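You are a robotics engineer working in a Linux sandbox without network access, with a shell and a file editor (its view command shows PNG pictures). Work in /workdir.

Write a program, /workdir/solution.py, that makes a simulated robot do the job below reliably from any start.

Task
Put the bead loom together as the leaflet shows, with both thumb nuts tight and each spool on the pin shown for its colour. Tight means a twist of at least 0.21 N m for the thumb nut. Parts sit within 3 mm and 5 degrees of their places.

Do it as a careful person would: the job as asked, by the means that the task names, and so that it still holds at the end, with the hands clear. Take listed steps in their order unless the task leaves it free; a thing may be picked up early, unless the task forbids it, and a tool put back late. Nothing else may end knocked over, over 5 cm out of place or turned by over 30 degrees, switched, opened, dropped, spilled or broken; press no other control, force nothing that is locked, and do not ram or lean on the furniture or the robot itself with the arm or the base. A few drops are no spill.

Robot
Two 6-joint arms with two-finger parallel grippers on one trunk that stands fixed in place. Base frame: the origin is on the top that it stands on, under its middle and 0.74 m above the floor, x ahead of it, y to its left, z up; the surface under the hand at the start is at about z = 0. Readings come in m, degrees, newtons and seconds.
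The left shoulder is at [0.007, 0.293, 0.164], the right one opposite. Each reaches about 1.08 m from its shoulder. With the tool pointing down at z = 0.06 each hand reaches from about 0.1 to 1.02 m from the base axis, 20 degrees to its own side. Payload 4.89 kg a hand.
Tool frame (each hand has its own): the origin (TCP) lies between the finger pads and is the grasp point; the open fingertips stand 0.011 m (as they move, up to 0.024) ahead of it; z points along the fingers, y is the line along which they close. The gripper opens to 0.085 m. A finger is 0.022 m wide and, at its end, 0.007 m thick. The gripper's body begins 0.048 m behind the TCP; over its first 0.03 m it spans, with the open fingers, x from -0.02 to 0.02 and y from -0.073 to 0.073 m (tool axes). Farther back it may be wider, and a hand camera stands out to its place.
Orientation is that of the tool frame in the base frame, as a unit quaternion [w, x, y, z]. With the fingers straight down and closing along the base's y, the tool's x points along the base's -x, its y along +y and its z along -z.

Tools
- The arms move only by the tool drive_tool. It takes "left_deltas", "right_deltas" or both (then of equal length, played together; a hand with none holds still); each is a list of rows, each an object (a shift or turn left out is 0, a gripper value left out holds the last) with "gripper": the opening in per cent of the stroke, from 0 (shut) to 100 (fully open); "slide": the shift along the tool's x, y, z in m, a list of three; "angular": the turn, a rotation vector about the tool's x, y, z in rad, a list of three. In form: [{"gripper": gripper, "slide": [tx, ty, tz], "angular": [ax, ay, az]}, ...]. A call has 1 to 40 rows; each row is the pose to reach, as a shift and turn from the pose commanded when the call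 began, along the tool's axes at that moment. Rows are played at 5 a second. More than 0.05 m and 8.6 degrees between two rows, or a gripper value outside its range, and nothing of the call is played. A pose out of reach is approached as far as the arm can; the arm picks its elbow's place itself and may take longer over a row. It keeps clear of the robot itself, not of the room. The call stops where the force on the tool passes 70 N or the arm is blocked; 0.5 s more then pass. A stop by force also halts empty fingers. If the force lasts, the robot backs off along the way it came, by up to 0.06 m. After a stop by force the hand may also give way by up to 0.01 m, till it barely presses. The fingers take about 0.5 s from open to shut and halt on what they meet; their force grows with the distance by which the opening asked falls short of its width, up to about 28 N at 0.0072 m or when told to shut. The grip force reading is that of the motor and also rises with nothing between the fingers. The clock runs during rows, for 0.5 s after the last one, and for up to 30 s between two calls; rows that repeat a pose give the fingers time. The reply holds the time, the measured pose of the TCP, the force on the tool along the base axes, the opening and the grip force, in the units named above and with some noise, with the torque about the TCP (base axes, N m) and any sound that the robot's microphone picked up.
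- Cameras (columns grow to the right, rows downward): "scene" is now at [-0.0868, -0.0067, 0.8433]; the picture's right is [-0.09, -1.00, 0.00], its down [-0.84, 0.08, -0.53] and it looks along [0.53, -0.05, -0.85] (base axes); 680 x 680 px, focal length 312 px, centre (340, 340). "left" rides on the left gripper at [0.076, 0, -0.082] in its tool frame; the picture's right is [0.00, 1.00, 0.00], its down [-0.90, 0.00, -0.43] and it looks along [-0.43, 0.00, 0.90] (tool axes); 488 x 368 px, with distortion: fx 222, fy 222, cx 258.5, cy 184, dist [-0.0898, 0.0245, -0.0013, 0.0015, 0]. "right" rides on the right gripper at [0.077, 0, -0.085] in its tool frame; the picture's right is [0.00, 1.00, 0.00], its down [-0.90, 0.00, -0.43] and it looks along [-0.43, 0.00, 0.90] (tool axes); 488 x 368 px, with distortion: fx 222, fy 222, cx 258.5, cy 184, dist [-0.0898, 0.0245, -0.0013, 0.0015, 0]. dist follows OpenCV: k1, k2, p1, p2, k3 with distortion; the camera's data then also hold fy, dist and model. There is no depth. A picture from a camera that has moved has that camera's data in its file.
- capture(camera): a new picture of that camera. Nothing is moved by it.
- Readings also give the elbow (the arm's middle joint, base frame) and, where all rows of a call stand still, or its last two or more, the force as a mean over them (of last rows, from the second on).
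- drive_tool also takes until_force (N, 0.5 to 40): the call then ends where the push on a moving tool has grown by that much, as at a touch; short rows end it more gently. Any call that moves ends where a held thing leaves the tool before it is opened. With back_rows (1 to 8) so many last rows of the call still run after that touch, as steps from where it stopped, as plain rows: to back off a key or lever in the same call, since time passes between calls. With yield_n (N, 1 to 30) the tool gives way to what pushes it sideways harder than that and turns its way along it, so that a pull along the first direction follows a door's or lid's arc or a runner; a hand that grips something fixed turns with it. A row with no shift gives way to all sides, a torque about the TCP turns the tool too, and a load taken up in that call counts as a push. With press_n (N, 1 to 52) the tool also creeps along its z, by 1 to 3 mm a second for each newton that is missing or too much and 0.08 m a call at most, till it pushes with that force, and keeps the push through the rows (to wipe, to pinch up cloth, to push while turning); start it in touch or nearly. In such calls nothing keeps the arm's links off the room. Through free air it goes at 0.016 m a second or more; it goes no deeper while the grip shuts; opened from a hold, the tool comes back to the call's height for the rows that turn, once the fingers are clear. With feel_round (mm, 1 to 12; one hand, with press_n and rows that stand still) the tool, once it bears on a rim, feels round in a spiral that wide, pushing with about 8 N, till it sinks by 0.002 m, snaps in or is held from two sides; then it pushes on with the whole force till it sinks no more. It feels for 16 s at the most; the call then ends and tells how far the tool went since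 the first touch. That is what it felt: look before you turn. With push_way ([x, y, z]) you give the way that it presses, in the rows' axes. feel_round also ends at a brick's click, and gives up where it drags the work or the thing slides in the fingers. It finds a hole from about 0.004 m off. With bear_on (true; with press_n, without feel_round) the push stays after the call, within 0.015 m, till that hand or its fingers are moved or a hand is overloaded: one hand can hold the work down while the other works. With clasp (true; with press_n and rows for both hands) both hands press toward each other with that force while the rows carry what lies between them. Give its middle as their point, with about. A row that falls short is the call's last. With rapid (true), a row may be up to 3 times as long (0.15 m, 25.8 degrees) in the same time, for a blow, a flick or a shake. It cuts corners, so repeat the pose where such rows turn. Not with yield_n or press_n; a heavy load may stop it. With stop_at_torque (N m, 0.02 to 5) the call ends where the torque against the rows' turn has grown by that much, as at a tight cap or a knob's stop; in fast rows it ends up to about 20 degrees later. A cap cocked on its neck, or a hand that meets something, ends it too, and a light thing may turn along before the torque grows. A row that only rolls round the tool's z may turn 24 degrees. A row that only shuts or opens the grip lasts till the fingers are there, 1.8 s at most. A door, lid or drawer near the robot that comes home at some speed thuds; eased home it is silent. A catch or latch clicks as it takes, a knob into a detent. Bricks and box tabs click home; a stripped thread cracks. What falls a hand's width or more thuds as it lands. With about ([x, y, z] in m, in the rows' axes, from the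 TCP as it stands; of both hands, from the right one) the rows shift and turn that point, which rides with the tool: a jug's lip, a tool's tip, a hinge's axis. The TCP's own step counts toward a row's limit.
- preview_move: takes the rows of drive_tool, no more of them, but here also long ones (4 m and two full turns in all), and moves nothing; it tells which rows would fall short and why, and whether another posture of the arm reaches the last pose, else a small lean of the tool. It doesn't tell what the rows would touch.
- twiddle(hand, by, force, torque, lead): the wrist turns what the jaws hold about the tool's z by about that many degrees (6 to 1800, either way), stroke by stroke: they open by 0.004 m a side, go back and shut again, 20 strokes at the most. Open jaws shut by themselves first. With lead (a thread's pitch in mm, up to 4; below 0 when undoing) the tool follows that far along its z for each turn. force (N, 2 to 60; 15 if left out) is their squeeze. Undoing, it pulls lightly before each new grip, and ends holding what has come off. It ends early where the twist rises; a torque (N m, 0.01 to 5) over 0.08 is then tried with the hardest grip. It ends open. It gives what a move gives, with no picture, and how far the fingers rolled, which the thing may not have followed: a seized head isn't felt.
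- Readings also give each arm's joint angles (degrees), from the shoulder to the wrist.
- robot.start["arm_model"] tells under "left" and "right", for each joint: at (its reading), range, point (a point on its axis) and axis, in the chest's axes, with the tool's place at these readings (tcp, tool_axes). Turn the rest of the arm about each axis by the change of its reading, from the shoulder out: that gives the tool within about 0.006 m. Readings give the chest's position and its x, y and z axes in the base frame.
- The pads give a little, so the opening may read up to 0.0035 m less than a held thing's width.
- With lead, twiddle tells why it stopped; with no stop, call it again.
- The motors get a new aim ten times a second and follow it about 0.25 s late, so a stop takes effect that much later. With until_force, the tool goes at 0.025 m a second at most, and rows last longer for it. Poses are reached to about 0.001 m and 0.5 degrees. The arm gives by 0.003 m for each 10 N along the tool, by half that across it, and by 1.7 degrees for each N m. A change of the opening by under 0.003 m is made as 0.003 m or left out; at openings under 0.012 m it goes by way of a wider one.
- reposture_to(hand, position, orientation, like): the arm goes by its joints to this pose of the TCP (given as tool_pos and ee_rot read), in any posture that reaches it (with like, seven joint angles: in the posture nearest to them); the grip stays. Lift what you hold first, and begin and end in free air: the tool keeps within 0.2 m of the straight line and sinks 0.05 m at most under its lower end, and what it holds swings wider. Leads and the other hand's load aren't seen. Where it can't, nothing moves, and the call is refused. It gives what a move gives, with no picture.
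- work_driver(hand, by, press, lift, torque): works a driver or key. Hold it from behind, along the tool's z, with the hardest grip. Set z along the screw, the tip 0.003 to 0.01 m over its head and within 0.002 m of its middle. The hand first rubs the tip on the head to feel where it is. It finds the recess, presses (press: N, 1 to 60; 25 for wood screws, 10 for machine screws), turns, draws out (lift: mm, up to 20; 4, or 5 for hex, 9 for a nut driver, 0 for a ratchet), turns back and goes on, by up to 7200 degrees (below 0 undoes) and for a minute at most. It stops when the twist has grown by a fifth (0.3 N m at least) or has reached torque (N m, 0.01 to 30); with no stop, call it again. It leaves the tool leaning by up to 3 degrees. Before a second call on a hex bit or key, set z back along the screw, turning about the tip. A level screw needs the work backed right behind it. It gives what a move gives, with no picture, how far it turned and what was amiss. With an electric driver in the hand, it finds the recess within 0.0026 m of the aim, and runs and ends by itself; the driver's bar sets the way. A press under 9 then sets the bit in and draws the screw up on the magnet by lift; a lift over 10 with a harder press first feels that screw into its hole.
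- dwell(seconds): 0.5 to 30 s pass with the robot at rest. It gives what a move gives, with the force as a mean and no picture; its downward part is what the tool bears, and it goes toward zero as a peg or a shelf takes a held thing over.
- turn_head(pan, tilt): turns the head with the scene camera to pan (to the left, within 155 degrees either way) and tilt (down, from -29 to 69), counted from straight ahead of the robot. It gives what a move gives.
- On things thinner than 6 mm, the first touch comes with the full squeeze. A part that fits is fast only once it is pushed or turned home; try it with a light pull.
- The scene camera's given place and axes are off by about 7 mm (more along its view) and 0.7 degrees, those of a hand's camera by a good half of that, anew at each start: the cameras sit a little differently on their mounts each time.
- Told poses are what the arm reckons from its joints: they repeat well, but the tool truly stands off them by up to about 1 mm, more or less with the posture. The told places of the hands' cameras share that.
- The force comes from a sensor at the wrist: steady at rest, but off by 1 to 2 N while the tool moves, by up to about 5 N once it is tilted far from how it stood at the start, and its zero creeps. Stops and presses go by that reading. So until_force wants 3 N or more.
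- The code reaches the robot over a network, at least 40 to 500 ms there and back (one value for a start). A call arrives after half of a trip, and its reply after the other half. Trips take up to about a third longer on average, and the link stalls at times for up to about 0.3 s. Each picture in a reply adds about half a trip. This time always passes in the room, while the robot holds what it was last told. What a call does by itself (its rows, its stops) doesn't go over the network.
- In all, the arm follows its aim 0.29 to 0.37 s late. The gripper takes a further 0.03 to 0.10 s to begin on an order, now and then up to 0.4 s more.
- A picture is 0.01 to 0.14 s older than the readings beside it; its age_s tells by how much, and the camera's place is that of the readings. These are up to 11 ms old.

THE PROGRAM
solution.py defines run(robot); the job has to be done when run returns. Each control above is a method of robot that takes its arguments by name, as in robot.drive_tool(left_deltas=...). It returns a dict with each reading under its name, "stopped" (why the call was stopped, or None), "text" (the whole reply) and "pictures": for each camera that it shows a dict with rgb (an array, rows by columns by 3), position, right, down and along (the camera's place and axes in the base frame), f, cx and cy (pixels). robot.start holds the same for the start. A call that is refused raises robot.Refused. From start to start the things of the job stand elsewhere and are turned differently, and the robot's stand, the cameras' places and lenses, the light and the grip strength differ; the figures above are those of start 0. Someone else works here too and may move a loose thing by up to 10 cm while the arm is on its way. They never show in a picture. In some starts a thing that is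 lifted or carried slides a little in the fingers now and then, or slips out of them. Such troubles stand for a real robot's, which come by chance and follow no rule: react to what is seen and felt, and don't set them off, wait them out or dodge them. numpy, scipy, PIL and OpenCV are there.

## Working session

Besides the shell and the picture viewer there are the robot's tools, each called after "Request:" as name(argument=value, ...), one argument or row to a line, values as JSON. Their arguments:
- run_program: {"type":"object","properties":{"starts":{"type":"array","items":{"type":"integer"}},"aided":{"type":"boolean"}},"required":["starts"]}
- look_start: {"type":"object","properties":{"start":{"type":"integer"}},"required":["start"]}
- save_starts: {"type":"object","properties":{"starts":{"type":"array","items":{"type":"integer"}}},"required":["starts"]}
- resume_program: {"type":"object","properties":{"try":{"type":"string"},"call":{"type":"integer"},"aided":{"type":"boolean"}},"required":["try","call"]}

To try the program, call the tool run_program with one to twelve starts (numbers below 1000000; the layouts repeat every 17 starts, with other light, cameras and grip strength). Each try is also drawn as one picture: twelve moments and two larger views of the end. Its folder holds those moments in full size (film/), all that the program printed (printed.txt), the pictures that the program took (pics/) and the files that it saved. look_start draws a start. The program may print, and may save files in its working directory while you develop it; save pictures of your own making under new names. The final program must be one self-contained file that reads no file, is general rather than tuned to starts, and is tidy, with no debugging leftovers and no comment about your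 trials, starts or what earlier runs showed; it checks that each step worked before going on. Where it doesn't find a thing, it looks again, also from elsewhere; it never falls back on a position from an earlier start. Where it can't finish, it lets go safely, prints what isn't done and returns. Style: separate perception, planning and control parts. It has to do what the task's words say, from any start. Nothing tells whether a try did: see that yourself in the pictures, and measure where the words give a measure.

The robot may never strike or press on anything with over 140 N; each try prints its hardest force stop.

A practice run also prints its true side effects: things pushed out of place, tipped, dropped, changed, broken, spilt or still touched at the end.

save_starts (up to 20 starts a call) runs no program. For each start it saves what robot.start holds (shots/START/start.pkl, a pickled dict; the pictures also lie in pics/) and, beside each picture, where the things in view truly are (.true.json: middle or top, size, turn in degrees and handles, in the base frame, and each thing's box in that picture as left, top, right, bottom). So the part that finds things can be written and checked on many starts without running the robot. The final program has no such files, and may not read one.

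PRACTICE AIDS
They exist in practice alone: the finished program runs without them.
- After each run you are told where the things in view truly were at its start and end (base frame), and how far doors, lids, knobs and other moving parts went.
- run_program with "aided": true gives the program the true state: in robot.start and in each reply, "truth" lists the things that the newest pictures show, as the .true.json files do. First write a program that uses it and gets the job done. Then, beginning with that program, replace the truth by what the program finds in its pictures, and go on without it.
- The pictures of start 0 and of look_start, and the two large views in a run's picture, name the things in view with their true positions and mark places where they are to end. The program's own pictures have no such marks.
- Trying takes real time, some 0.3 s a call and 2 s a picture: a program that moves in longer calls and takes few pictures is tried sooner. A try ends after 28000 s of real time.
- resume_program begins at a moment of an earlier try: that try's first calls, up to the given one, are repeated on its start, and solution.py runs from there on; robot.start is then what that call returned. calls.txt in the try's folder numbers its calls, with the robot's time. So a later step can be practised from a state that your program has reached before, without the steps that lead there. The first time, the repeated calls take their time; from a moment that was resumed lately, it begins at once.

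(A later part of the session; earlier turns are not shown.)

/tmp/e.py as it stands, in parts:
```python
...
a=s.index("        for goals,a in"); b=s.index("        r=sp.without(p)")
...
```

Request:
run_program(
  starts=[126,127,128,129,130,131,132,133,134,135,136,137],
)

```text
start 126: the program ran to its end; ended at 1103 s after 553 calls; force stops 0; side effects: none; picture: runs/028_start126/film.png
truly, at the start (base frame, m): loom bed middle [0.232, -0.035, 0.024], turned -87.0 degrees; end frame middle [0.285, 0.222, 0.044], turned 0.0 degrees; warp roller middle [0.285, 0.314, 0.021], turned -90.0 degrees; spring comb middle [0.285, 0.38, 0.025], turned -90.0 degrees; thread spool middle [0.18, 0.324, 0.027], turned 76.0 degrees; end frame middle [0.286, -0.292, 0.044], turned 0.0 degrees; warp roller middle [0.322, -0.425, 0.02], turned 94.0 degrees; spring comb middle [0.286, -0.45, 0.025], turned -90.0 degrees; thread spool middle [0.196, -0.359, 0.027], turned -113.0 degrees; bead dish middle [0.18, -0.422, 0.019], turned -90.0 degrees; thumb nut middle [0.15, 0.256, 0.017], turned 135.0 degrees; thumb nut middle [0.188, -0.287, 0.017], turned -178.0 degrees; leaflet middle [0.481, -0.022, 0.133], turned -90.0 degrees; parts board middle [0.246, -0.36, 0.009], turned -90.0 degrees
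truly, at the end (base frame, m): loom bed middle [0.242, -0.022, 0.024], turned -91.0 degrees; end frame middle [0.245, 0.093, 0.053], turned 89.0 degrees; warp roller middle [0.246, 0.124, 0.068], turned 89.0 degrees; spring comb middle [0.245, 0.099, 0.088], turned 89.0 degrees; thread spool middle [0.277, -0.06, 0.036], turned -107.0 degrees; end frame middle [0.24, -0.137, 0.053], turned -91.0 degrees; warp roller middle [0.239, -0.168, 0.068], turned 88.0 degrees; spring comb middle [0.24, -0.143, 0.088], turned 88.0 degrees; thread spool middle [0.279, 0.015, 0.036], turned 81.0 degrees; bead dish middle [0.219, -0.022, 0.028], turned 1.0 degrees; thumb nut middle [0.244, 0.063, 0.036], turned 114.0 degrees; thumb nut middle [0.24, -0.107, 0.036], turned 162.0 degrees; parts board middle [0.248, -0.36, 0.009], turned -91.0 degrees; parts board middle [0.246, 0.291, 0.009], turned -90.0 degrees; leaflet middle [0.481, -0.022, 0.133], turned -90.0 degrees
The left thumb nut is tight at 0.42 N m.
The right thumb nut is tight at 0.42 N m.
Trying again: the bead dish does not go in.
The loom is put together.

start 127: the program ran to its end; ended at 1057 s after 486 calls; force stops 0; side effects: none; picture: runs/028_start127/film.png
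truly, at the start (base frame, m): loom bed middle [0.281, -0.074, 0.024], turned -89.0 degrees; end frame middle [0.383, 0.182, 0.044], turned 1.0 degrees; warp roller middle [0.273, 0.272, 0.02], turned 89.0 degrees; spring comb middle [0.38, 0.34, 0.025], turned -89.0 degrees; thread spool middle [0.308, 0.313, 0.027], turned 3.0 degrees; end frame middle [0.385, -0.342, 0.044], turned 0.0 degrees; warp roller middle [0.385, -0.434, 0.021], turned -90.0 degrees; spring comb middle [0.385, -0.5, 0.025], turned -90.0 degrees; thread spool middle [0.3, -0.403, 0.027], turned -101.0 degrees; bead dish middle [0.273, -0.46, 0.019], turned 76.0 degrees; thumb nut middle [0.42, 0.071, 0.008], turned 79.0 degrees; thumb nut middle [0.25, -0.305, 0.017], turned 134.0 degrees; leaflet middle [0.574, -0.079, 0.133], turned -90.0 degrees; parts board middle [0.341, 0.249, 0.009], turned -89.0 degrees; parts board middle [0.345, -0.41, 0.009], turned -90.0 degrees
truly, at the end (base frame, m): loom bed middle [0.282, -0.066, 0.024], turned -90.0 degrees; end frame middle [0.283, 0.049, 0.053], turned 90.0 degrees; warp roller middle [0.284, 0.08, 0.068], turned -90.0 degrees; spring comb middle [0.283, 0.055, 0.088], turned -90.0 degrees; thread spool middle [0.318, -0.104, 0.036], turned 44.0 degrees; end frame middle [0.282, -0.181, 0.053], turned -90.0 degrees; warp roller middle [0.283, -0.212, 0.068], turned -90.0 degrees; spring comb middle [0.283, -0.188, 0.088], turned 90.0 degrees; thread spool middle [0.318, -0.028, 0.036], turned 161.0 degrees; bead dish middle [0.258, -0.065, 0.028], turned -148.0 degrees; thumb nut middle [0.283, 0.019, 0.036], turned 139.0 degrees; thumb nut middle [0.282, -0.151, 0.036], turned 148.0 degrees; parts board middle [0.345, -0.409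, 0.009], turned -90.0 degrees; parts board middle [0.341, 0.25, 0.009], turned -89.0 degrees; club t-shirt middle [0.292, 0.689, 0.04], its own corners (two of the hem, then the upper outer ends) [[0.28, 0.725, 0.006], [0.266, 0.701, 0.006], [0.31, 0.617, 0.005], [0.226, 0.792, 0.005]], the middle of its top edge [0.319, 0.746, 0.008], 19% lying open; leaflet middle [0.574, -0.079, 0.133], turned -90.0 degrees
The left thumb nut is tight at 0.32 N m.
The right thumb nut is tight at 0.35 N m.
Trying again: the left arm was stopped: stopped in row 22 (left hand): the held thing left the tool; the commanded pose is now the measured one.
Trying again: the left arm was stopped: stopped in row 28 (left hand): the held thing left the tool; the commanded pose is now the measured one.
The loom is put together.

start 128: the program ran to its end; ended at 887 s after 456 calls; force stops 0; side effects: none; picture: runs/028_start128/film.png
truly, at the start (base frame, m): loom bed middle [0.27, 0.053, 0.024], turned -84.0 degrees; end frame middle [0.335, 0.322, 0.044], turned 0.0 degrees; warp roller middle [0.335, 0.414, 0.021], turned -90.0 degrees; spring comb middle [0.335, 0.48, 0.025], turned -90.0 degrees; thread spool middle [0.23, 0.421, 0.027], turned 160.0 degrees; end frame middle [0.371, -0.215, 0.044], turned -172.0 degrees; warp roller middle [0.331, -0.289, 0.021], turned -87.0 degrees; spring comb middle [0.335, -0.355, 0.025], turned -87.0 degrees; thread spool middle [0.381, -0.072, 0.018], turned 48.0 degrees; bead dish middle [0.227, -0.333, 0.019], turned -87.0 degrees; thumb nut middle [0.228, 0.331, 0.017], turned -103.0 degrees; thumb nut middle [0.225, -0.195, 0.017], turned -61.0 degrees; leaflet middle [0.52, 0.065, 0.133], turned -90.0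 degrees; parts board middle [0.289, -0.268, 0.009], turned -87.0 degrees; parts board middle [0.295, 0.39, 0.009], turned -90.0 degrees
truly, at the end (base frame, m): loom bed middle [0.275, 0.053, 0.024], turned -85.0 degrees; end frame middle [0.265, 0.168, 0.053], turned 95.0 degrees; warp roller middle [0.262, 0.2, 0.068], turned -85.0 degrees; spring comb middle [0.264, 0.175, 0.088], turned 95.0 degrees; thread spool middle [0.314, 0.019, 0.036], turned 60.0 degrees; end frame middle [0.285, -0.061, 0.053], turned -85.0 degrees; warp roller middle [0.288, -0.093, 0.068], turned -85.0 degrees; spring comb middle [0.286, -0.068, 0.088], turned -85.0 degrees; thread spool middle [0.307, 0.094, 0.036], turned 145.0 degrees; bead dish middle [0.25, 0.052, 0.028], turned -61.0 degrees; thumb nut middle [0.267, 0.138, 0.036], turned -157.0 degrees; thumb nut middle [0.282, -0.031, 0.036], turned 153.0 degrees; parts board middle [0.295, 0.39, 0.009], turned -90.0 degrees; parts board middle [0.291, -0.271, 0.009], turned -87.0 degrees; leaflet middle [0.52, 0.065, 0.133], turned -90.0 degrees
The left thumb nut is tight at 0.40 N m.
The right thumb nut is tight at 0.41 N m.
Trying again: the right arm was stopped: stopped in row 4 (right hand): the held thing left the tool; the commanded pose is now the measured one.
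The loom is put together.

start 129: the program ran to its end; ended at 891 s after 466 calls; force stops 0; side effects: none; picture: runs/028_start129/film.png
truly, at the start (base frame, m): loom bed middle [0.321, -0.095, 0.024], turned 94.0 degrees; end frame middle [0.423, 0.173, 0.044], turned 169.0 degrees; warp roller middle [0.432, 0.263, 0.021], turned -89.0 degrees; spring comb middle [0.431, 0.329, 0.025], turned -89.0 degrees; thread spool middle [0.346, 0.307, 0.027], turned 49.0 degrees; end frame middle [0.435, -0.342, 0.044], turned 0.0 degrees; warp roller middle [0.438, -0.47, 0.021], turned -87.0 degrees; spring comb middle [0.435, -0.5, 0.025], turned -90.0 degrees; thread spool middle [0.357, -0.381, 0.027], turned 79.0 degrees; bead dish middle [0.329, -0.472, 0.019], turned -90.0 degrees; thumb nut middle [0.313, 0.246, 0.017], turned 6.0 degrees; thumb nut middle [0.349, -0.322, 0.017], turned 111.0 degrees; leaflet middle [0.621, -0.036, 0.133], turned -91.0 degrees; parts board middle [0.395, -0.41, 0.009], turned -90.0 degrees; parts board middle [0.393, 0.238, 0.009], turned -89.0 degrees; leaflet middle [0.619, -0.415, 0.813], turned -90.0 degrees
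truly, at the end (base frame, m): loom bed middle [0.321, -0.096, 0.024], turned 95.0 degrees; end frame middle [0.312, 0.018, 0.053], turned 94.0 degrees; warp roller middle [0.309, 0.05, 0.068], turned 94.0 degrees; spring comb middle [0.312, 0.026, 0.088], turned -86.0 degrees; thread spool middle [0.282, -0.061, 0.036], turned 97.0 degrees; end frame middle [0.331, -0.211, 0.053], turned -86.0 degrees; warp roller middle [0.333, -0.243, 0.068], turned -85.0 degrees; spring comb middle [0.331, -0.218, 0.088], turned 95.0 degrees; thread spool middle [0.289, -0.136, 0.036], turned 171.0 degrees; bead dish middle [0.345, -0.093, 0.028], turned 9.0 degrees; thumb nut middle [0.315, -0.011, 0.036], turned 75.0 degrees; thumb nut middle [0.328, -0.18, 0.036], turned -3.0 degrees; parts board middle [0.395, -0.41, 0.009], turned -90.0 degrees; parts board middle [0.393, 0.238, 0.009], turned -89.0 degrees; club t-shirt middle [0.342, 0.689, 0.04], its own corners (two of the hem, then the upper outer ends) [[0.33, 0.725, 0.006], [0.316, 0.701, 0.006], [0.36, 0.617, 0.005], [0.276, 0.792, 0.005]], the middle of its top edge [0.369, 0.746, 0.008], 19% lying open; washing basket middle [0.225, 0.69, 0.03], turned -90.0 degrees
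The right thumb nut is tight at 0.37 N m.
The left thumb nut is tight at 0.31 N m.
The loom is put together.

start 130: the program ran to its end; ended at 999 s after 450 calls; force stops 0; side effects: none; picture: runs/028_start130/film.png
truly, at the start (base frame, m): loom bed middle [0.237, -0.039, 0.024], turned -94.0 degrees; end frame middle [0.341, 0.237, 0.044], turned -65.0 degrees; warp roller middle [0.194, 0.356, 0.02], turned 55.0 degrees; spring comb middle [0.335, 0.38, 0.025], turned -90.0 degrees; thread spool middle [0.347, 0.124, 0.018], turned 129.0 degrees; end frame middle [0.335, -0.292, 0.044], turned 0.0 degrees; warp roller middle [0.335, -0.384, 0.021], turned -90.0 degrees; spring comb middle [0.335, -0.45, 0.025], turned -90.0 degrees; thumb nut middle [0.195, 0.213, 0.017], turned -156.0 degrees; thumb nut middle [0.223, -0.275, 0.017], turned 90.0 degrees; leaflet middle [0.524, -0.067, 0.133], turned -88.0 degrees; parts board middle [0.295, -0.36, 0.009], turned -90.0 degrees
truly, at the end (base frame, m): loom bed middle [0.239, -0.036, 0.024], turned -94.0 degrees; end frame middle [0.247, 0.079, 0.053], turned 86.0 degrees; warp roller middle [0.25, 0.111, 0.068], turned 86.0 degrees; spring comb middle [0.247, 0.085, 0.088], turned -93.0 degrees; thread spool middle [0.273, -0.077, 0.036], turned 34.0 degrees; end frame middle [0.232, -0.151, 0.053], turned -94.0 degrees; warp roller middle [0.23, -0.183, 0.068], turned -94.0 degrees; spring comb middle [0.232, -0.158, 0.088], turned 86.0 degrees; thread spool middle [0.278, 0.0, 0.036], turned 35.0 degrees; bead dish middle [0.215, -0.034, 0.028], turned 73.0 degrees; thumb nut middle [0.245, 0.049, 0.036], turned -124.0 degrees; thumb nut middle [0.234, -0.121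, 0.036], turned 84.0 degrees; parts board middle [0.295, -0.36, 0.009], turned -90.0 degrees; parts board middle [0.295, 0.29, 0.009], turned -90.0 degrees; leaflet middle [0.524, -0.067, 0.133], turned -88.0 degrees; club t-shirt middle [0.242, 0.739, 0.04], its own corners (two of the hem, then the upper outer ends) [[0.23, 0.775, 0.006], [0.216, 0.751, 0.006], [0.261, 0.667, 0.005], [0.176, 0.841, 0.005]], the middle of its top edge [0.269, 0.796, 0.008], 19% lying open
The left thumb nut is tight at 0.46 N m.
The right thumb nut is tight at 0.47 N m.
Trying again: there is no room to grip the roller that way.
The loom is put together.

start 131: the program ran to its end; ended at 925 s after 483 calls; force stops 0; side effects: none; picture: runs/028_start131/film.png
truly, at the start (base frame, m): loom bed middle [0.255, -0.024, 0.024], turned 103.0 degrees; end frame middle [0.301, 0.216, 0.044], turned 176.0 degrees; warp roller middle [0.335, 0.314, 0.021], turned -90.0 degrees; spring comb middle [0.335, 0.38, 0.025], turned -90.0 degrees; thread spool middle [0.209, 0.216, 0.027], turned 157.0 degrees; end frame middle [0.335, -0.292, 0.044], turned 0.0 degrees; warp roller middle [0.335, -0.384, 0.021], turned -90.0 degrees; spring comb middle [0.335, -0.45, 0.025], turned -90.0 degrees; thumb nut middle [0.243, 0.348, 0.017], turned -124.0 degrees; thumb nut middle [0.205, -0.232, 0.013], turned -34.0 degrees; leaflet middle [0.526, -0.054, 0.133], turned -90.0 degrees; parts board middle [0.295, 0.29, 0.009], turned -90.0 degrees; leaflet middle [0.519, -0.365, 0.813], turned -90.0 degrees; parts board middle [0.295, -0.36, 0.009], turned -90.0 degrees
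truly, at the end (base frame, m): loom bed middle [0.259, -0.02, 0.024], turned 102.0 degrees; end frame middle [0.236, 0.093, 0.053], turned 102.0 degrees; warp roller middle [0.229, 0.124, 0.068], turned -78.0 degrees; spring comb middle [0.234, 0.1, 0.088], turned -78.0 degrees; thread spool middle [0.216, 0.01, 0.036], turned -116.0 degrees; end frame middle [0.283, -0.132, 0.053], turned -79.0 degrees; warp roller middle [0.289, -0.163, 0.068], turned -79.0 degrees; spring comb middle [0.285, -0.139, 0.088], turned 101.0 degrees; thread spool middle [0.232, -0.065, 0.036], turned -91.0 degrees; bead dish middle [0.283, -0.016, 0.028], turned -132.0 degrees; thumb nut middle [0.242, 0.063, 0.036], turned 72.0 degrees; thumb nut middle [0.277, -0.103, 0.036], turned 17.0 degrees; parts board middle [0.295, -0.36, 0.009], turned -90.0 degrees; parts board middle [0.295, 0.29, 0.009], turned -90.0 degrees; leaflet middle [0.526, -0.054, 0.133], turned -90.0 degrees; club t-shirt middle [0.242, 0.739, 0.04], its own corners (two of the hem, then the upper outer ends) [[0.23, 0.775, 0.006], [0.216, 0.751, 0.006], [0.261, 0.667, 0.005], [0.176, 0.841, 0.005]], the middle of its top edge [0.269, 0.796, 0.008], 19% lying open
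The right thumb nut is tight at 0.39 N m.
The left thumb nut is tight at 0.41 N m.
The loom is put together.

start 132: the program ran to its end; ended at 921 s after 485 calls; force stops 0; side effects: none; picture: runs/028_start132/film.png
truly, at the start (base frame, m): loom bed middle [0.244, -0.024, 0.024], turned -91.0 degrees; end frame middle [0.335, 0.222, 0.044], turned 0.0 degrees; warp roller middle [0.335, 0.314, 0.021], turned -90.0 degrees; spring comb middle [0.335, 0.38, 0.025], turned -90.0 degrees; thread spool middle [0.2, 0.362, 0.027], turned 125.0 degrees; end frame middle [0.332, -0.284, 0.044], turned -1.0 degrees; warp roller middle [0.331, -0.376, 0.021], turned -91.0 degrees; spring comb middle [0.329, -0.442, 0.025], turned -91.0 degrees; thread spool middle [0.22, -0.325, 0.027], turned -91.0 degrees; bead dish middle [0.224, -0.412, 0.019], turned -91.0 degrees; thumb nut middle [0.198, 0.281, 0.017], turned -88.0 degrees; thumb nut middle [0.221, -0.265, 0.017], turned 89.0 degrees; leaflet middle [0.529, -0.066, 0.133], turned -90.0 degrees; parts board middle [0.291, -0.351, 0.009], turned -91.0 degrees
truly, at the end (base frame, m): loom bed middle [0.243, -0.024, 0.024], turned -91.0 degrees; end frame middle [0.246, 0.092, 0.053], turned 88.0 degrees; warp roller middle [0.248, 0.123, 0.068], turned 88.0 degrees; spring comb middle [0.246, 0.098, 0.088], turned -92.0 degrees; thread spool middle [0.278, -0.062, 0.036], turned -55.0 degrees; end frame middle [0.241, -0.138, 0.053], turned -92.0 degrees; warp roller middle [0.241, -0.17, 0.068], turned -92.0 degrees; spring comb middle [0.241, -0.145, 0.088], turned -92.0 degrees; thread spool middle [0.28, 0.014, 0.036], turned -29.0 degrees; bead dish middle [0.219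, -0.023, 0.028], turned -60.0 degrees; thumb nut middle [0.245, 0.061, 0.036], turned -132.0 degrees; thumb nut middle [0.242, -0.109, 0.036], turned 121.0 degrees; parts board middle [0.292, -0.353, 0.009], turned -91.0 degrees; parts board middle [0.295, 0.29, 0.009], turned -90.0 degrees; leaflet middle [0.529, -0.066, 0.133], turned -90.0 degrees
The left thumb nut is tight at 0.35 N m.
The right thumb nut is tight at 0.32 N m.
The loom is put together.

start 133: the program ran to its end; ended at 1009 s after 517 calls; force stops 0; side effects: none; picture: runs/028_start133/film.png
truly, at the start (base frame, m): loom bed middle [0.254, -0.082, 0.024], turned -93.0 degrees; end frame middle [0.335, 0.172, 0.044], turned 0.0 degrees; warp roller middle [0.335, 0.264, 0.021], turned -90.0 degrees; spring comb middle [0.335, 0.33, 0.025], turned -90.0 degrees; end frame middle [0.327, -0.347, 0.044], turned -4.0 degrees; warp roller middle [0.32, -0.439, 0.021], turned -94.0 degrees; spring comb middle [0.314, -0.505, 0.025], turned -94.0 degrees; thread spool middle [0.239, -0.368, 0.027], turned 51.0 degrees; bead dish middle [0.211, -0.469, 0.019], turned -94.0 degrees; thumb nut middle [0.205, -0.299, 0.017], turned 164.0 degrees; leaflet middle [0.523, -0.085, 0.133], turned -88.0 degrees; parts board middle [0.281, -0.412, 0.009], turned -94.0 degrees
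truly, at the end (base frame, m): loom bed middle [0.254, -0.078, 0.024], turned -93.0 degrees; end frame middle [0.259, 0.036, 0.053], turned 88.0 degrees; warp roller middle [0.261, 0.068, 0.068], turned -92.0 degrees; spring comb middle [0.259, 0.043, 0.088], turned 88.0 degrees; thread spool middle [0.288, -0.118, 0.036], turned -127.0 degrees; end frame middle [0.249, -0.193, 0.053], turned -93.0 degrees; warp roller middle [0.248, -0.224, 0.068], turned -93.0 degrees; spring comb middle [0.249, -0.2, 0.088], turned 87.0 degrees; thread spool middle [0.292, -0.042, 0.036], turned 4.0 degrees; bead dish middle [0.23, -0.077, 0.028], turned 26.0 degrees; thumb nut middle [0.258, 0.007, 0.036], turned -100.0 degrees; thumb nut middle [0.25, -0.163, 0.036], turned 137.0 degrees; parts board middle [0.281, -0.411, 0.009], turned -94.0 degrees; parts board middle [0.295, 0.241, 0.009], turned -90.0 degrees; leaflet middle [0.523, -0.085, 0.133], turned -88.0 degrees
The left thumb nut is tight at 0.33 N m.
The right thumb nut is tight at 0.31 N m.
The loom is put together.

start 134: the program ran to its end; ended at 955 s after 457 calls; force stops 0; side effects: none; picture: runs/028_start134/film.png
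truly, at the start (base frame, m): loom bed middle [0.24, -0.103, 0.024], turned -130.0 degrees; end frame middle [0.335, 0.172, 0.044], turned 0.0 degrees; warp roller middle [0.335, 0.264, 0.021], turned -90.0 degrees; spring comb middle [0.335, 0.33, 0.025], turned -90.0 degrees; thread spool middle [0.247, 0.086, 0.013], turned -6.0 degrees; end frame middle [0.335, -0.342, 0.044], turned 0.0 degrees; warp roller middle [0.335, -0.434, 0.021], turned -90.0 degrees; spring comb middle [0.335, -0.5, 0.025], turned -90.0 degrees; thread spool middle [0.242, -0.387, 0.027], turned -23.0 degrees; bead dish middle [0.229, -0.472, 0.019], turned -90.0 degrees; thumb nut middle [0.227, 0.282, 0.017], turned 75.0 degrees; thumb nut middle [0.202, -0.319, 0.017], turned 58.0 degrees; leaflet middle [0.526, -0.101, 0.133], turned -89.0 degrees; parts board middle [0.295, -0.41, 0.009], turned -90.0 degrees; parts board middle [0.295, 0.24, 0.009], turned -90.0 degrees
truly, at the end (base frame, m): loom bed middle [0.247, -0.104, 0.024], turned -133.0 degrees; end frame middle [0.326, -0.02, 0.053], turned 48.0 degrees; warp roller middle [0.348, 0.004, 0.068], turned -133.0 degrees; spring comb middle [0.331, -0.014, 0.088], turned -132.0 degrees; thread spool middle [0.248, -0.155, 0.036], turned 140.0 degrees; end frame middle [0.169, -0.188, 0.053], turned -133.0 degrees; warp roller middle [0.148, -0.212, 0.068], turned 47.0 degrees; spring comb middle [0.165, -0.193, 0.088], turned -133.0 degrees; thread spool middle [0.3, -0.101, 0.036], turned -6.0 degrees; bead dish middle [0.23, -0.087, 0.028], turned 91.0 degrees; thumb nut middle [0.305, -0.041, 0.036], turned 1.0 degrees; thumb nut middle [0.19, -0.166, 0.036], turned 118.0 degrees; parts board middle [0.294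, -0.41, 0.009], turned -89.0 degrees; parts board middle [0.295, 0.241, 0.009], turned -90.0 degrees; leaflet middle [0.526, -0.101, 0.133], turned -89.0 degrees; club t-shirt middle [0.242, 0.689, 0.04], its own corners (two of the hem, then the upper outer ends) [[0.23, 0.725, 0.006], [0.216, 0.701, 0.006], [0.261, 0.617, 0.005], [0.176, 0.791, 0.005]], the middle of its top edge [0.269, 0.746, 0.008], 19% lying open
The left thumb nut is tight at 0.42 N m.
The right thumb nut is tight at 0.50 N m.
Trying again: the blue spool is not where it was.
The loom is put together.

start 135: the program ran to its end; ended at 1599 s after 650 calls; force stops 0; side effects: none; picture: runs/028_start135/film.png
truly, at the start (base frame, m): loom bed middle [0.235, 0.021, 0.024], turned -84.0 degrees; end frame middle [0.335, 0.272, 0.044], turned 0.0 degrees; warp roller middle [0.335, 0.364, 0.021], turned -90.0 degrees; spring comb middle [0.335, 0.43, 0.025], turned -90.0 degrees; thread spool middle [0.372, 0.145, 0.018], turned 57.0 degrees; end frame middle [0.335, -0.242, 0.044], turned 0.0 degrees; warp roller middle [0.335, -0.334, 0.021], turned -90.0 degrees; spring comb middle [0.335, -0.4, 0.025], turned -90.0 degrees; thread spool middle [0.24, -0.288, 0.027], turned -135.0 degrees; bead dish middle [0.229, -0.372, 0.019], turned -90.0 degrees; thumb nut middle [0.239, 0.313, 0.017], turned 1.0 degrees; thumb nut middle [0.23, -0.205, 0.017], turned -53.0 degrees; leaflet middle [0.525, 0.015, 0.133], turned -90.0 degrees; parts board middle [0.295, -0.31, 0.009], turned -90.0 degrees
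truly, at the end (base frame, m): loom bed middle [0.234, 0.019, 0.024], turned -85.0 degrees; end frame middle [0.224, 0.134, 0.053], turned 95.0 degrees; warp roller middle [0.221, 0.165, 0.068], turned -85.0 degrees; spring comb middle [0.224, 0.141, 0.088], turned -85.0 degrees; thread spool middle [0.274, -0.016, 0.036], turned -28.0 degrees; end frame middle [0.245, -0.095, 0.053], turned -84.0 degrees; warp roller middle [0.248, -0.127, 0.068], turned -84.0 degrees; spring comb middle [0.246, -0.102, 0.088], turned -84.0 degrees; thread spool middle [0.266, 0.059, 0.036], turned 138.0 degrees; bead dish middle [0.282, -0.064, 0.038], turned 142.0 degrees; thumb nut middle [0.226, 0.103, 0.036], turned -81.0 degrees; thumb nut middle [0.242, -0.066, 0.036], turned 145.0 degrees; parts board middle [0.295, 0.34, 0.009], turned -90.0 degrees; parts board middle [0.295, -0.311, 0.009], turned -90.0 degrees; leaflet middle [0.525, 0.015, 0.133], turned -90.0 degrees
The left thumb nut is tight at 0.35 N m.
The right thumb nut is tight at 0.33 N m.
Trying again: the left arm was stopped: stopped in row 4 (left hand): the held thing left the tool; the commanded pose is now the measured one.
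Trying again: the right arm was stopped: stopped in row 40 (right hand): the held thing left the tool; the commanded pose is now the measured one.
Trying again: there is no room to grip the dish that way.
Not done: bead dish

start 136: the program ran to its end; ended at 1112 s after 512 calls; force stops 0; side effects: none; picture: runs/028_start136/film.png
truly, at the start (base frame, m): loom bed middle [0.289, -0.037, 0.024], turned -97.0 degrees; end frame middle [0.349, 0.228, 0.044], turned 87.0 degrees; warp roller middle [0.214, 0.333, 0.02], turned 92.0 degrees; spring comb middle [0.335, 0.38, 0.025], turned -90.0 degrees; thread spool middle [0.224, 0.284, 0.027], turned -96.0 degrees; end frame middle [0.335, -0.292, 0.044], turned 0.0 degrees; warp roller middle [0.335, -0.384, 0.021], turned -90.0 degrees; spring comb middle [0.335, -0.45, 0.025], turned -90.0 degrees; thread spool middle [0.223, -0.335, 0.027], turned -90.0 degrees; bead dish middle [0.213, -0.393, 0.019], turned -166.0 degrees; thumb nut middle [0.223, 0.205, 0.017], turned 90.0 degrees; thumb nut middle [0.255, -0.29, 0.017], turned 90.0 degrees; leaflet middle [0.52, -0.035, 0.133], turned -90.0 degrees; parts board middle [0.295, -0.36, 0.009], turned -90.0 degrees
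truly, at the end (base frame, m): loom bed middle [0.294, -0.034, 0.024], turned -98.0 degrees; end frame middle [0.31, 0.08, 0.053], turned 82.0 degrees; warp roller middle [0.314, 0.112, 0.068], turned -99.0 degrees; spring comb middle [0.311, 0.087, 0.088], turned 82.0 degrees; thread spool middle [0.324, -0.077, 0.036], turned -133.0 degrees; end frame middle [0.278, -0.148, 0.053], turned -98.0 degrees; warp roller middle [0.274, -0.179, 0.068], turned -98.0 degrees; spring comb middle [0.278, -0.154, 0.088], turned -98.0 degrees; thread spool middle [0.334, -0.001, 0.036], turned 68.0 degrees; bead dish middle [0.27, -0.03, 0.028], turned -53.0 degrees; thumb nut middle [0.305, 0.05, 0.036], turned 139.0 degrees; thumb nut middle [0.282, -0.118, 0.036], turned 171.0 degrees; parts board middle [0.295, -0.36, 0.009], turned -90.0 degrees; parts board middle [0.295, 0.29, 0.009], turned -90.0 degrees; leaflet middle [0.52, -0.035, 0.133], turned -90.0 degrees; club t-shirt middle [0.241, 0.739, 0.04], its own corners (two of the hem, then the upper outer ends) [[0.23, 0.775, 0.006], [0.216, 0.751, 0.006], [0.26, 0.667, 0.005], [0.176, 0.842, 0.005]], the middle of its top edge [0.269, 0.796, 0.008], 19% lying open
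The left thumb nut is tight at 0.39 N m.
The right thumb nut is tight at 0.36 N m.
Trying again: the left arm was stopped: stopped in row 22 (left hand): the held thing left the tool; the commanded pose is now the measured one.
Trying again: the left arm was stopped: stopped in row 4 (left hand): the held thing left the tool; the commanded pose is now the measured one.
The loom is put together.

start 137: the program ran to its end; ended at 934 s after 452 calls; force stops 0; side effects: none; picture: runs/028_start137/film.png
truly, at the start (base frame, m): loom bed middle [0.222, -0.025, 0.024], turned -82.0 degrees; end frame middle [0.335, 0.222, 0.044], turned 0.0 degrees; warp roller middle [0.335, 0.314, 0.021], turned -90.0 degrees; spring comb middle [0.335, 0.38, 0.025], turned -90.0 degrees; thread spool middle [0.243, 0.338, 0.027], turned -112.0 degrees; end frame middle [0.335, -0.292, 0.044], turned 0.0 degrees; warp roller middle [0.335, -0.384, 0.021], turned -90.0 degrees; spring comb middle [0.335, -0.45, 0.025], turned -90.0 degrees; thumb nut middle [0.251, 0.201, 0.017], turned 166.0 degrees; thumb nut middle [0.202, -0.264, 0.017], turned 121.0 degrees; leaflet middle [0.525, -0.035, 0.133], turned -90.0 degrees; parts board middle [0.295, -0.36, 0.009], turned -90.0 degrees
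truly, at the end (base frame, m): loom bed middle [0.22, -0.022, 0.024], turned -83.0 degrees; end frame middle [0.207, 0.093, 0.053], turned 96.0 degrees; warp roller middle [0.204, 0.125, 0.068], turned 96.0 degrees; spring comb middle [0.207, 0.1, 0.088], turned -84.0 degrees; thread spool middle [0.261, -0.056, 0.036], turned 61.0 degrees; end frame middle [0.234, -0.136, 0.053], turned -84.0 degrees; warp roller middle [0.238, -0.167, 0.068], turned -84.0 degrees; spring comb middle [0.235, -0.142, 0.088], turned 96.0 degrees; thread spool middle [0.252, 0.02, 0.036], turned 77.0 degrees; bead dish middle [0.196, -0.025, 0.028], turned -156.0 degrees; thumb nut middle [0.211, 0.063, 0.036], turned -144.0 degrees; thumb nut middle [0.23, -0.106, 0.036], turned 139.0 degrees; parts board middle [0.296, -0.36, 0.009], turned -90.0 degrees; parts board middle [0.295, 0.291, 0.009], turned -90.0 degrees; leaflet middle [0.525, -0.035, 0.133], turned -90.0 degrees
The left thumb nut is tight at 0.40 N m.
The right thumb nut is tight at 0.40 N m.
The loom is put together.
```

```bash
cd /workdir; for s in 127 128 135 136; do echo == $s; grep -n -i "left the tool\|stopped" runs/028_start$s/calls.txt | cut -c1-200; done; tail -n +430 runs/028_start135/calls.txt | grep -c capture; grep capture runs/028_start135/calls.txt | tail -75 | tr '\n' ';' | cut -c1-2500; ls runs/028_start135/pics | grep png | tail -75 | tr '\n' ' '; cat dev/see.py | head -30; cat dev/endpics.py
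```

```text
== 127
== 128
== 135
== 136
47
307 634.8 s capture;310 638.6 s capture;317 652.0 s capture;322 665.0 s capture;325 668.4 s capture;330 675.5 s capture;333 679.2 s capture;342 693.5 s capture;345 697.9 s capture;348 702.2 s capture;351 729.8 s capture;354 733.8 s capture;361 750.9 s capture;366 763.8 s capture;369 767.6 s capture;372 773.6 s capture;375 777.4 s capture;382 791.7 s capture;388 805.2 s capture;391 808.5 s capture;396 815.7 s capture;399 819.5 s capture;406 833.8 s capture;411 845.3 s capture;414 848.7 s capture;417 856.8 s capture;420 861.5 s capture;427 876.6 s capture;432 890.1 s capture;436 895.8 s capture;441 903.9 s capture;444 907.7 s capture;451 923.4 s capture;456 937.1 s capture;460 942.9 s capture;465 952.5 s capture;468 956.4 s capture;477 977.5 s capture;480 981.9 s capture;483 986.5 s capture;492 1034.8 s capture;495 1039.2 s capture;498 1043.8 s capture;507 1091.9 s capture;510 1096.3 s capture;513 1100.9 s capture;522 1148.9 s capture;525 1153.2 s capture;528 1157.8 s capture;537 1206.0 s capture;540 1210.4 s capture;543 1215.0 s capture;552 1263.0 s capture;555 1267.3 s capture;558 1271.9 s capture;561 1290.3 s capture;564 1294.9 s capture;573 1340.6 s capture;576 1345.0 s capture;579 1349.5 s capture;588 1397.7 s capture;591 1402.0 s capture;594 1406.6 s capture;603 1454.7 s capture;606 1459.1 s capture;609 1463.7 s capture;618 1511.6 s capture;621 1516.1 s capture;624 1520.5 s capture;633 1568.5 s capture;636 1572.9 s capture;639 1577.5 s capture;642 1583.6 s capture;645 1588.2 s capture;648 1592.7 s capture;
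349_right.png 352_right.png 360_right.png 365_right.png 368_right.png 373_left.png 376_left.png 386_left.png 389_left.png 392_left.png 396_left.png 399_left.png 406_left.png 411_left.png 415_left.png 418_left.png 421_left.png 428_left.png 434_left.png 438_left.png 443_right.png 446_right.png 453_right.png 458_right.png 461_right.png 465_right.png 468_right.png 475_right.png 480_right.png 484_right.png 490_left.png 493_left.png 500_left.png 505_left.png 509_left.png 515_right.png 518_right.png 527_right.png 530_right.png 533_right.png 543_right.png 546_right.png 549_right.png 559_right.png 562_right.png 565_right.png 575_right.png 578_right.png 581_right.png 591_right.png 594_right.png 597_right.png 607_right.png 610_right.png 613_right.png 616_right.png 619_right.png 629_right.png 632_right.png 635_right.png 645_right.png 648_right.png 651_right.png 660_right.png 663_right.png 666_right.png 676_right.png 679_right.png 682_right.png 691_right.png 694_right.png 698_right.png 701_right.png 704_right.png 707_right.png exec(open('/workdir/dev/looks.py').read())
# see.py run:n ...   believed scene before the fit; env S scale, C columns, B box "x0,y0,x1,y1" in flipped px, K kinds
ims=[]; S=float(os.environ.get('S',1.5)); box=os.environ.get('B'); kinds=os.environ.get('K')
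for a in sys.argv[1:]:
    run,n=a.split(':'); L=load_looks(run); v,K,held=look_scene(L,int(n)); K+= [held] if held else []
    im=draw(v,[b for b in K if b.kind!='leaflet' and (not kinds or b.kind in kinds.split(','))],K,S=S,gain=float(os.environ.get('G',1)))
    if box: x0,y0,x1,y1=(int(int(t)*S) for t in box.split(',')); im=im[y0:y1,x0:x1].copy()
    cv2.putText(im,a,(5,15),0,.5,(255,255,0)); ims.append(im)
save(ims,int(os.environ.get('C',2)))
# endpics.py run [k] : the k-th last picture of each start, turned and cropped round the picture's middle
import sys,glob,os,cv2,numpy as np
k=int(sys.argv[2]) if len(sys.argv)>2 else 2; ims=[]
for d in sorted(glob.glob('/workdir/runs/%s_*'%sys.argv[1]),key=lambda d:int(d.split('start')[1])):
    fs=sorted(glob.glob(d+'/pics/*.png'),key=lambda f:int(os.path.basename(f).split('_')[0]))
    im=cv2.imread(fs[-k])[::-1,::-1]; h,w=im.shape[:2]; im=im[max(0,h//2-105):h//2+105, w//2-15-190:w//2-15+190]
    im=cv2.resize(np.clip(im*(130/im.mean()),0,255).astype(np.uint8),(532,294),interpolation=cv2.INTER_CUBIC)
    cv2.putText(im,d.split('start')[1],(5,22),0,.7,(0,255,255),2); ims.append(im)
while len(ims)%3: ims.append(0*ims[0])
cv2.imwrite('/tmp/a.png',np.vstack([np.hstack(ims[i:i+3]) for i in range(0,len(ims),3)]))
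```

View /workdir/runs/028_start135/film.png

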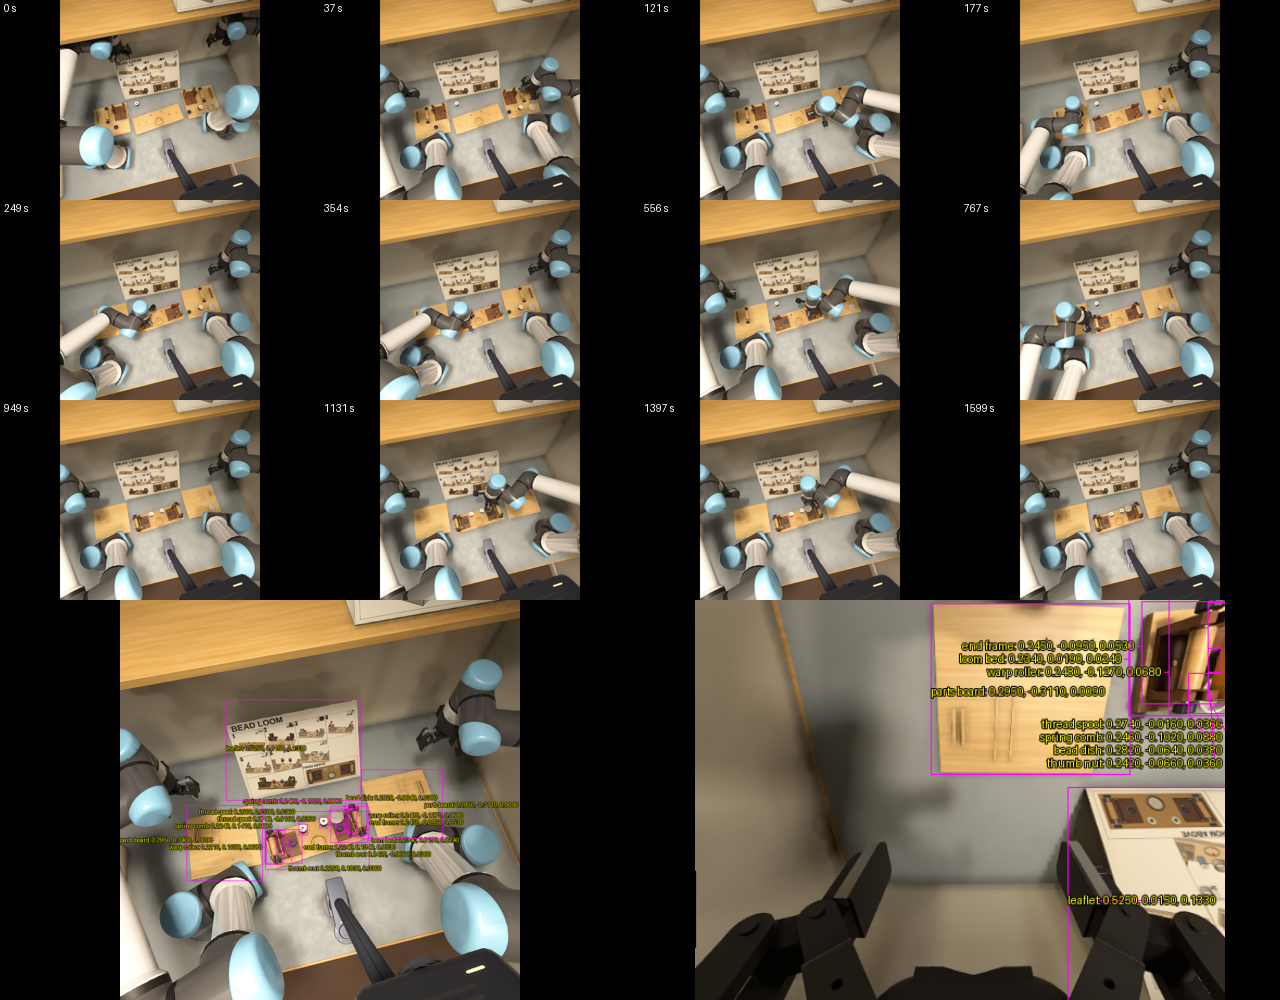

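```bash
cd /workdir; cat > dev/mos.py <<'E'
# mos.py run_dir names... : mosaic of pictures, turned upright
import sys,glob,os,cv2,numpy as np
d=sys.argv[1]; ims=[]; C=int(os.environ.get('C',3)); S=float(os.environ.get('S',1))
for n in sys.argv[2:]:
    dd,n=(n.split(':') if ':' in n else (d,n))
    f=glob.glob(f'/workdir/runs/{dd}/pics/{int(n):03d}_*.png')[0]
    im=cv2.imread(f)[::-1,::-1]; im=cv2.resize(np.clip(im*(125/im.mean()),0,255).astype(np.uint8),None,fx=S,fy=S,interpolation=cv2.INTER_CUBIC)
    cv2.putText(im,dd[-3:]+':'+n,(5,22),0,.6,(0,255,255),2); ims.append(im)
while len(ims)%C: ims.append(0*ims[0])
cv2.imwrite('/tmp/a.png',np.vstack([np.hstack(ims[i:i+C]) for i in range(0,len(ims),C)]))
E
python3 dev/mos.py 028_start135 518 527 530 533 616 619; sed -n 236,300p src/e_plan.py
```

```text
def lean_cost(tools):
    lean = np.degrees(np.arccos(np.clip(-tools[..., 2, 2], -1, 1)))
    return np.where(lean < 62, (lean / 25) ** 2, np.inf)


def pinches(centre, axis, width, bites, patch, cost=0.0, offsets=(0,)):
    """The grasps that close along an axis of a part, from all round, and get a fair hold on a patch of it.

    A bite is how far the tips pass the centre, an offset how far the middle of the pads misses it sideways.
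    The patch is given by its half sizes about the centre.
    """
    across = shift(*np.multiply(centre, MM)) @ inverse(rest(axis, 0, 0).turn) @ turn(X, 90)
    spots = (centre + np.stack(np.meshgrid(*[np.linspace(-half, half, 1 + 2 * int(half)) for half in patch]), -1).reshape(-1, 3)) * MM
    tip, grasps = tip_reach(width * MM), []
    for spin, (rank, bite), offset in itertools.product(spins(Y, 15), enumerate(bites), offsets):
        tool = across @ spin @ shift(offset * MM, 0, bite * MM - tip)
        seen = carry(inverse(tool), spots)
        covered = seen[(np.abs(seen[:, 0]) < 0.0105) & (seen[:, 2] < tip - 0.5 * MM)]
        if len(covered) and np.linalg.norm(np.ptp(covered, axis=0)) > 0.0055:
            grasps += [Grasp(tool @ flip, width * MM, cost + 0.35 * rank) for flip in spins(Z, 180)]
    return grasps


def along_part(centres, *arguments, cost=0.0):
    """Pinches at several places, each dearer than the first by its distance from it."""
    return [grasp for centre in centres
            for grasp in pinches(centre, *arguments, cost + 0.05 * np.linalg.norm(np.subtract(centre, centres[0])))]


SPOOL_GRASPS = (pinches((0, 0, 0), Y, 27, (12, 5, -2), (0, 0, 18)) + pinches((0, 0, -14), Y, 27, (6,), (0, 0, 4), 3)
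                + pinches((0, 0, 0), Z, 36, (8, 3), (9, 9, 0), 5))
GRASPS = {
    "frame": [grasp for side in (-1, 1) for grasp in (pinches((7, 38 * side, 54), Y, 12, (11, 4), (9, 0, 16))
                                                      + pinches((30, 37 * side, 50), Y, 10, (9,), (20, 0, 16), 0.9)
                                                      + pinches((24, 37 * side, 35), X, 52, (10, 2), (0, 5, 20), 5))]
    + pinches((-25, 0, 5), Z, 10, (5, -10), (25, 40, 0), 6),
    "nut": pinches((0, 0, 11), Y, 27.6, (7, 4, 1), (0, 0, 5)) + pinches((0, 0, 11), Y, 27.6, (5, 2.2), (0, 0, 5), 3, (-8, 8))
    + pinches((0, 0, 8), Z, 16, (7, -3), (7, 7, 0), 5),
    "roller": along_part([(0, y, 0) for y in (0, -14, 14)], X, 22, (7.5, 4.5), (0, 16, 0))
    + along_part([(0, y, 0) for y in (-54, 54)], X, 23, (7.5, 4.5), (0, 3, 0), cost=3),
    "comb": along_part([(0, y, 18) for y in (0, -12, 12, -24, 24)], X, 5.6, (6, 2), (0, 16, 8))
    + along_part([(0, y, 15.7) for y in (0, -14, 14, -28, 28, -40, 40)], Z, 31.4, (1.2,), (0, 12, 0), cost=3),
    "red": SPOOL_GRASPS, "blue": SPOOL_GRASPS,
    "dish": pinches((0, 0, 10), Y, 47.7, (3, 0, -3), (0, 0, 10)) + pinches((0, 0, 10), Z, 20, (0,), (20, 20, 0), 6)}


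@functools.lru_cache(maxsize=None)
def fits_hand(kind, number):
    """Whether nothing but the pads meets the part in one of its grasps."""
    grasp = GRASPS[kind][number]
    return hand_at(grasp.tool, min(grasp.width + 0.008, STROKE)).gap(Body(kind, np.eye(4)), 0.002) > 0.0008


def plan_transfer(space, part, seats, shunned):
    """The best way to take the part and to set it down in one of the seats, in all of which it lies the same way up."""
    space, symmetries, grasps = space.without(part), np.array(SYMMETRIES[part.kind]), GRASPS[part.kind]
    least = [[lean_cost(pose @ symmetries @ grasp.tool).min() for pose in (part.pose, seats[0].pose)] for grasp in grasps]
    bounds = np.sum(least, 1) + [grasp.cost for grasp in grasps]
    budget, best = 28.0, None
    for number in np.argsort(bounds):
        grasp = grasps[number]
        if bounds[number] + 0.3 > budget:
            break
        take = fits_hand(part.kind, number) and space.best_hold(part, grasp, LIFT, budget - grasp.cost - least[number][1], shunned)
```

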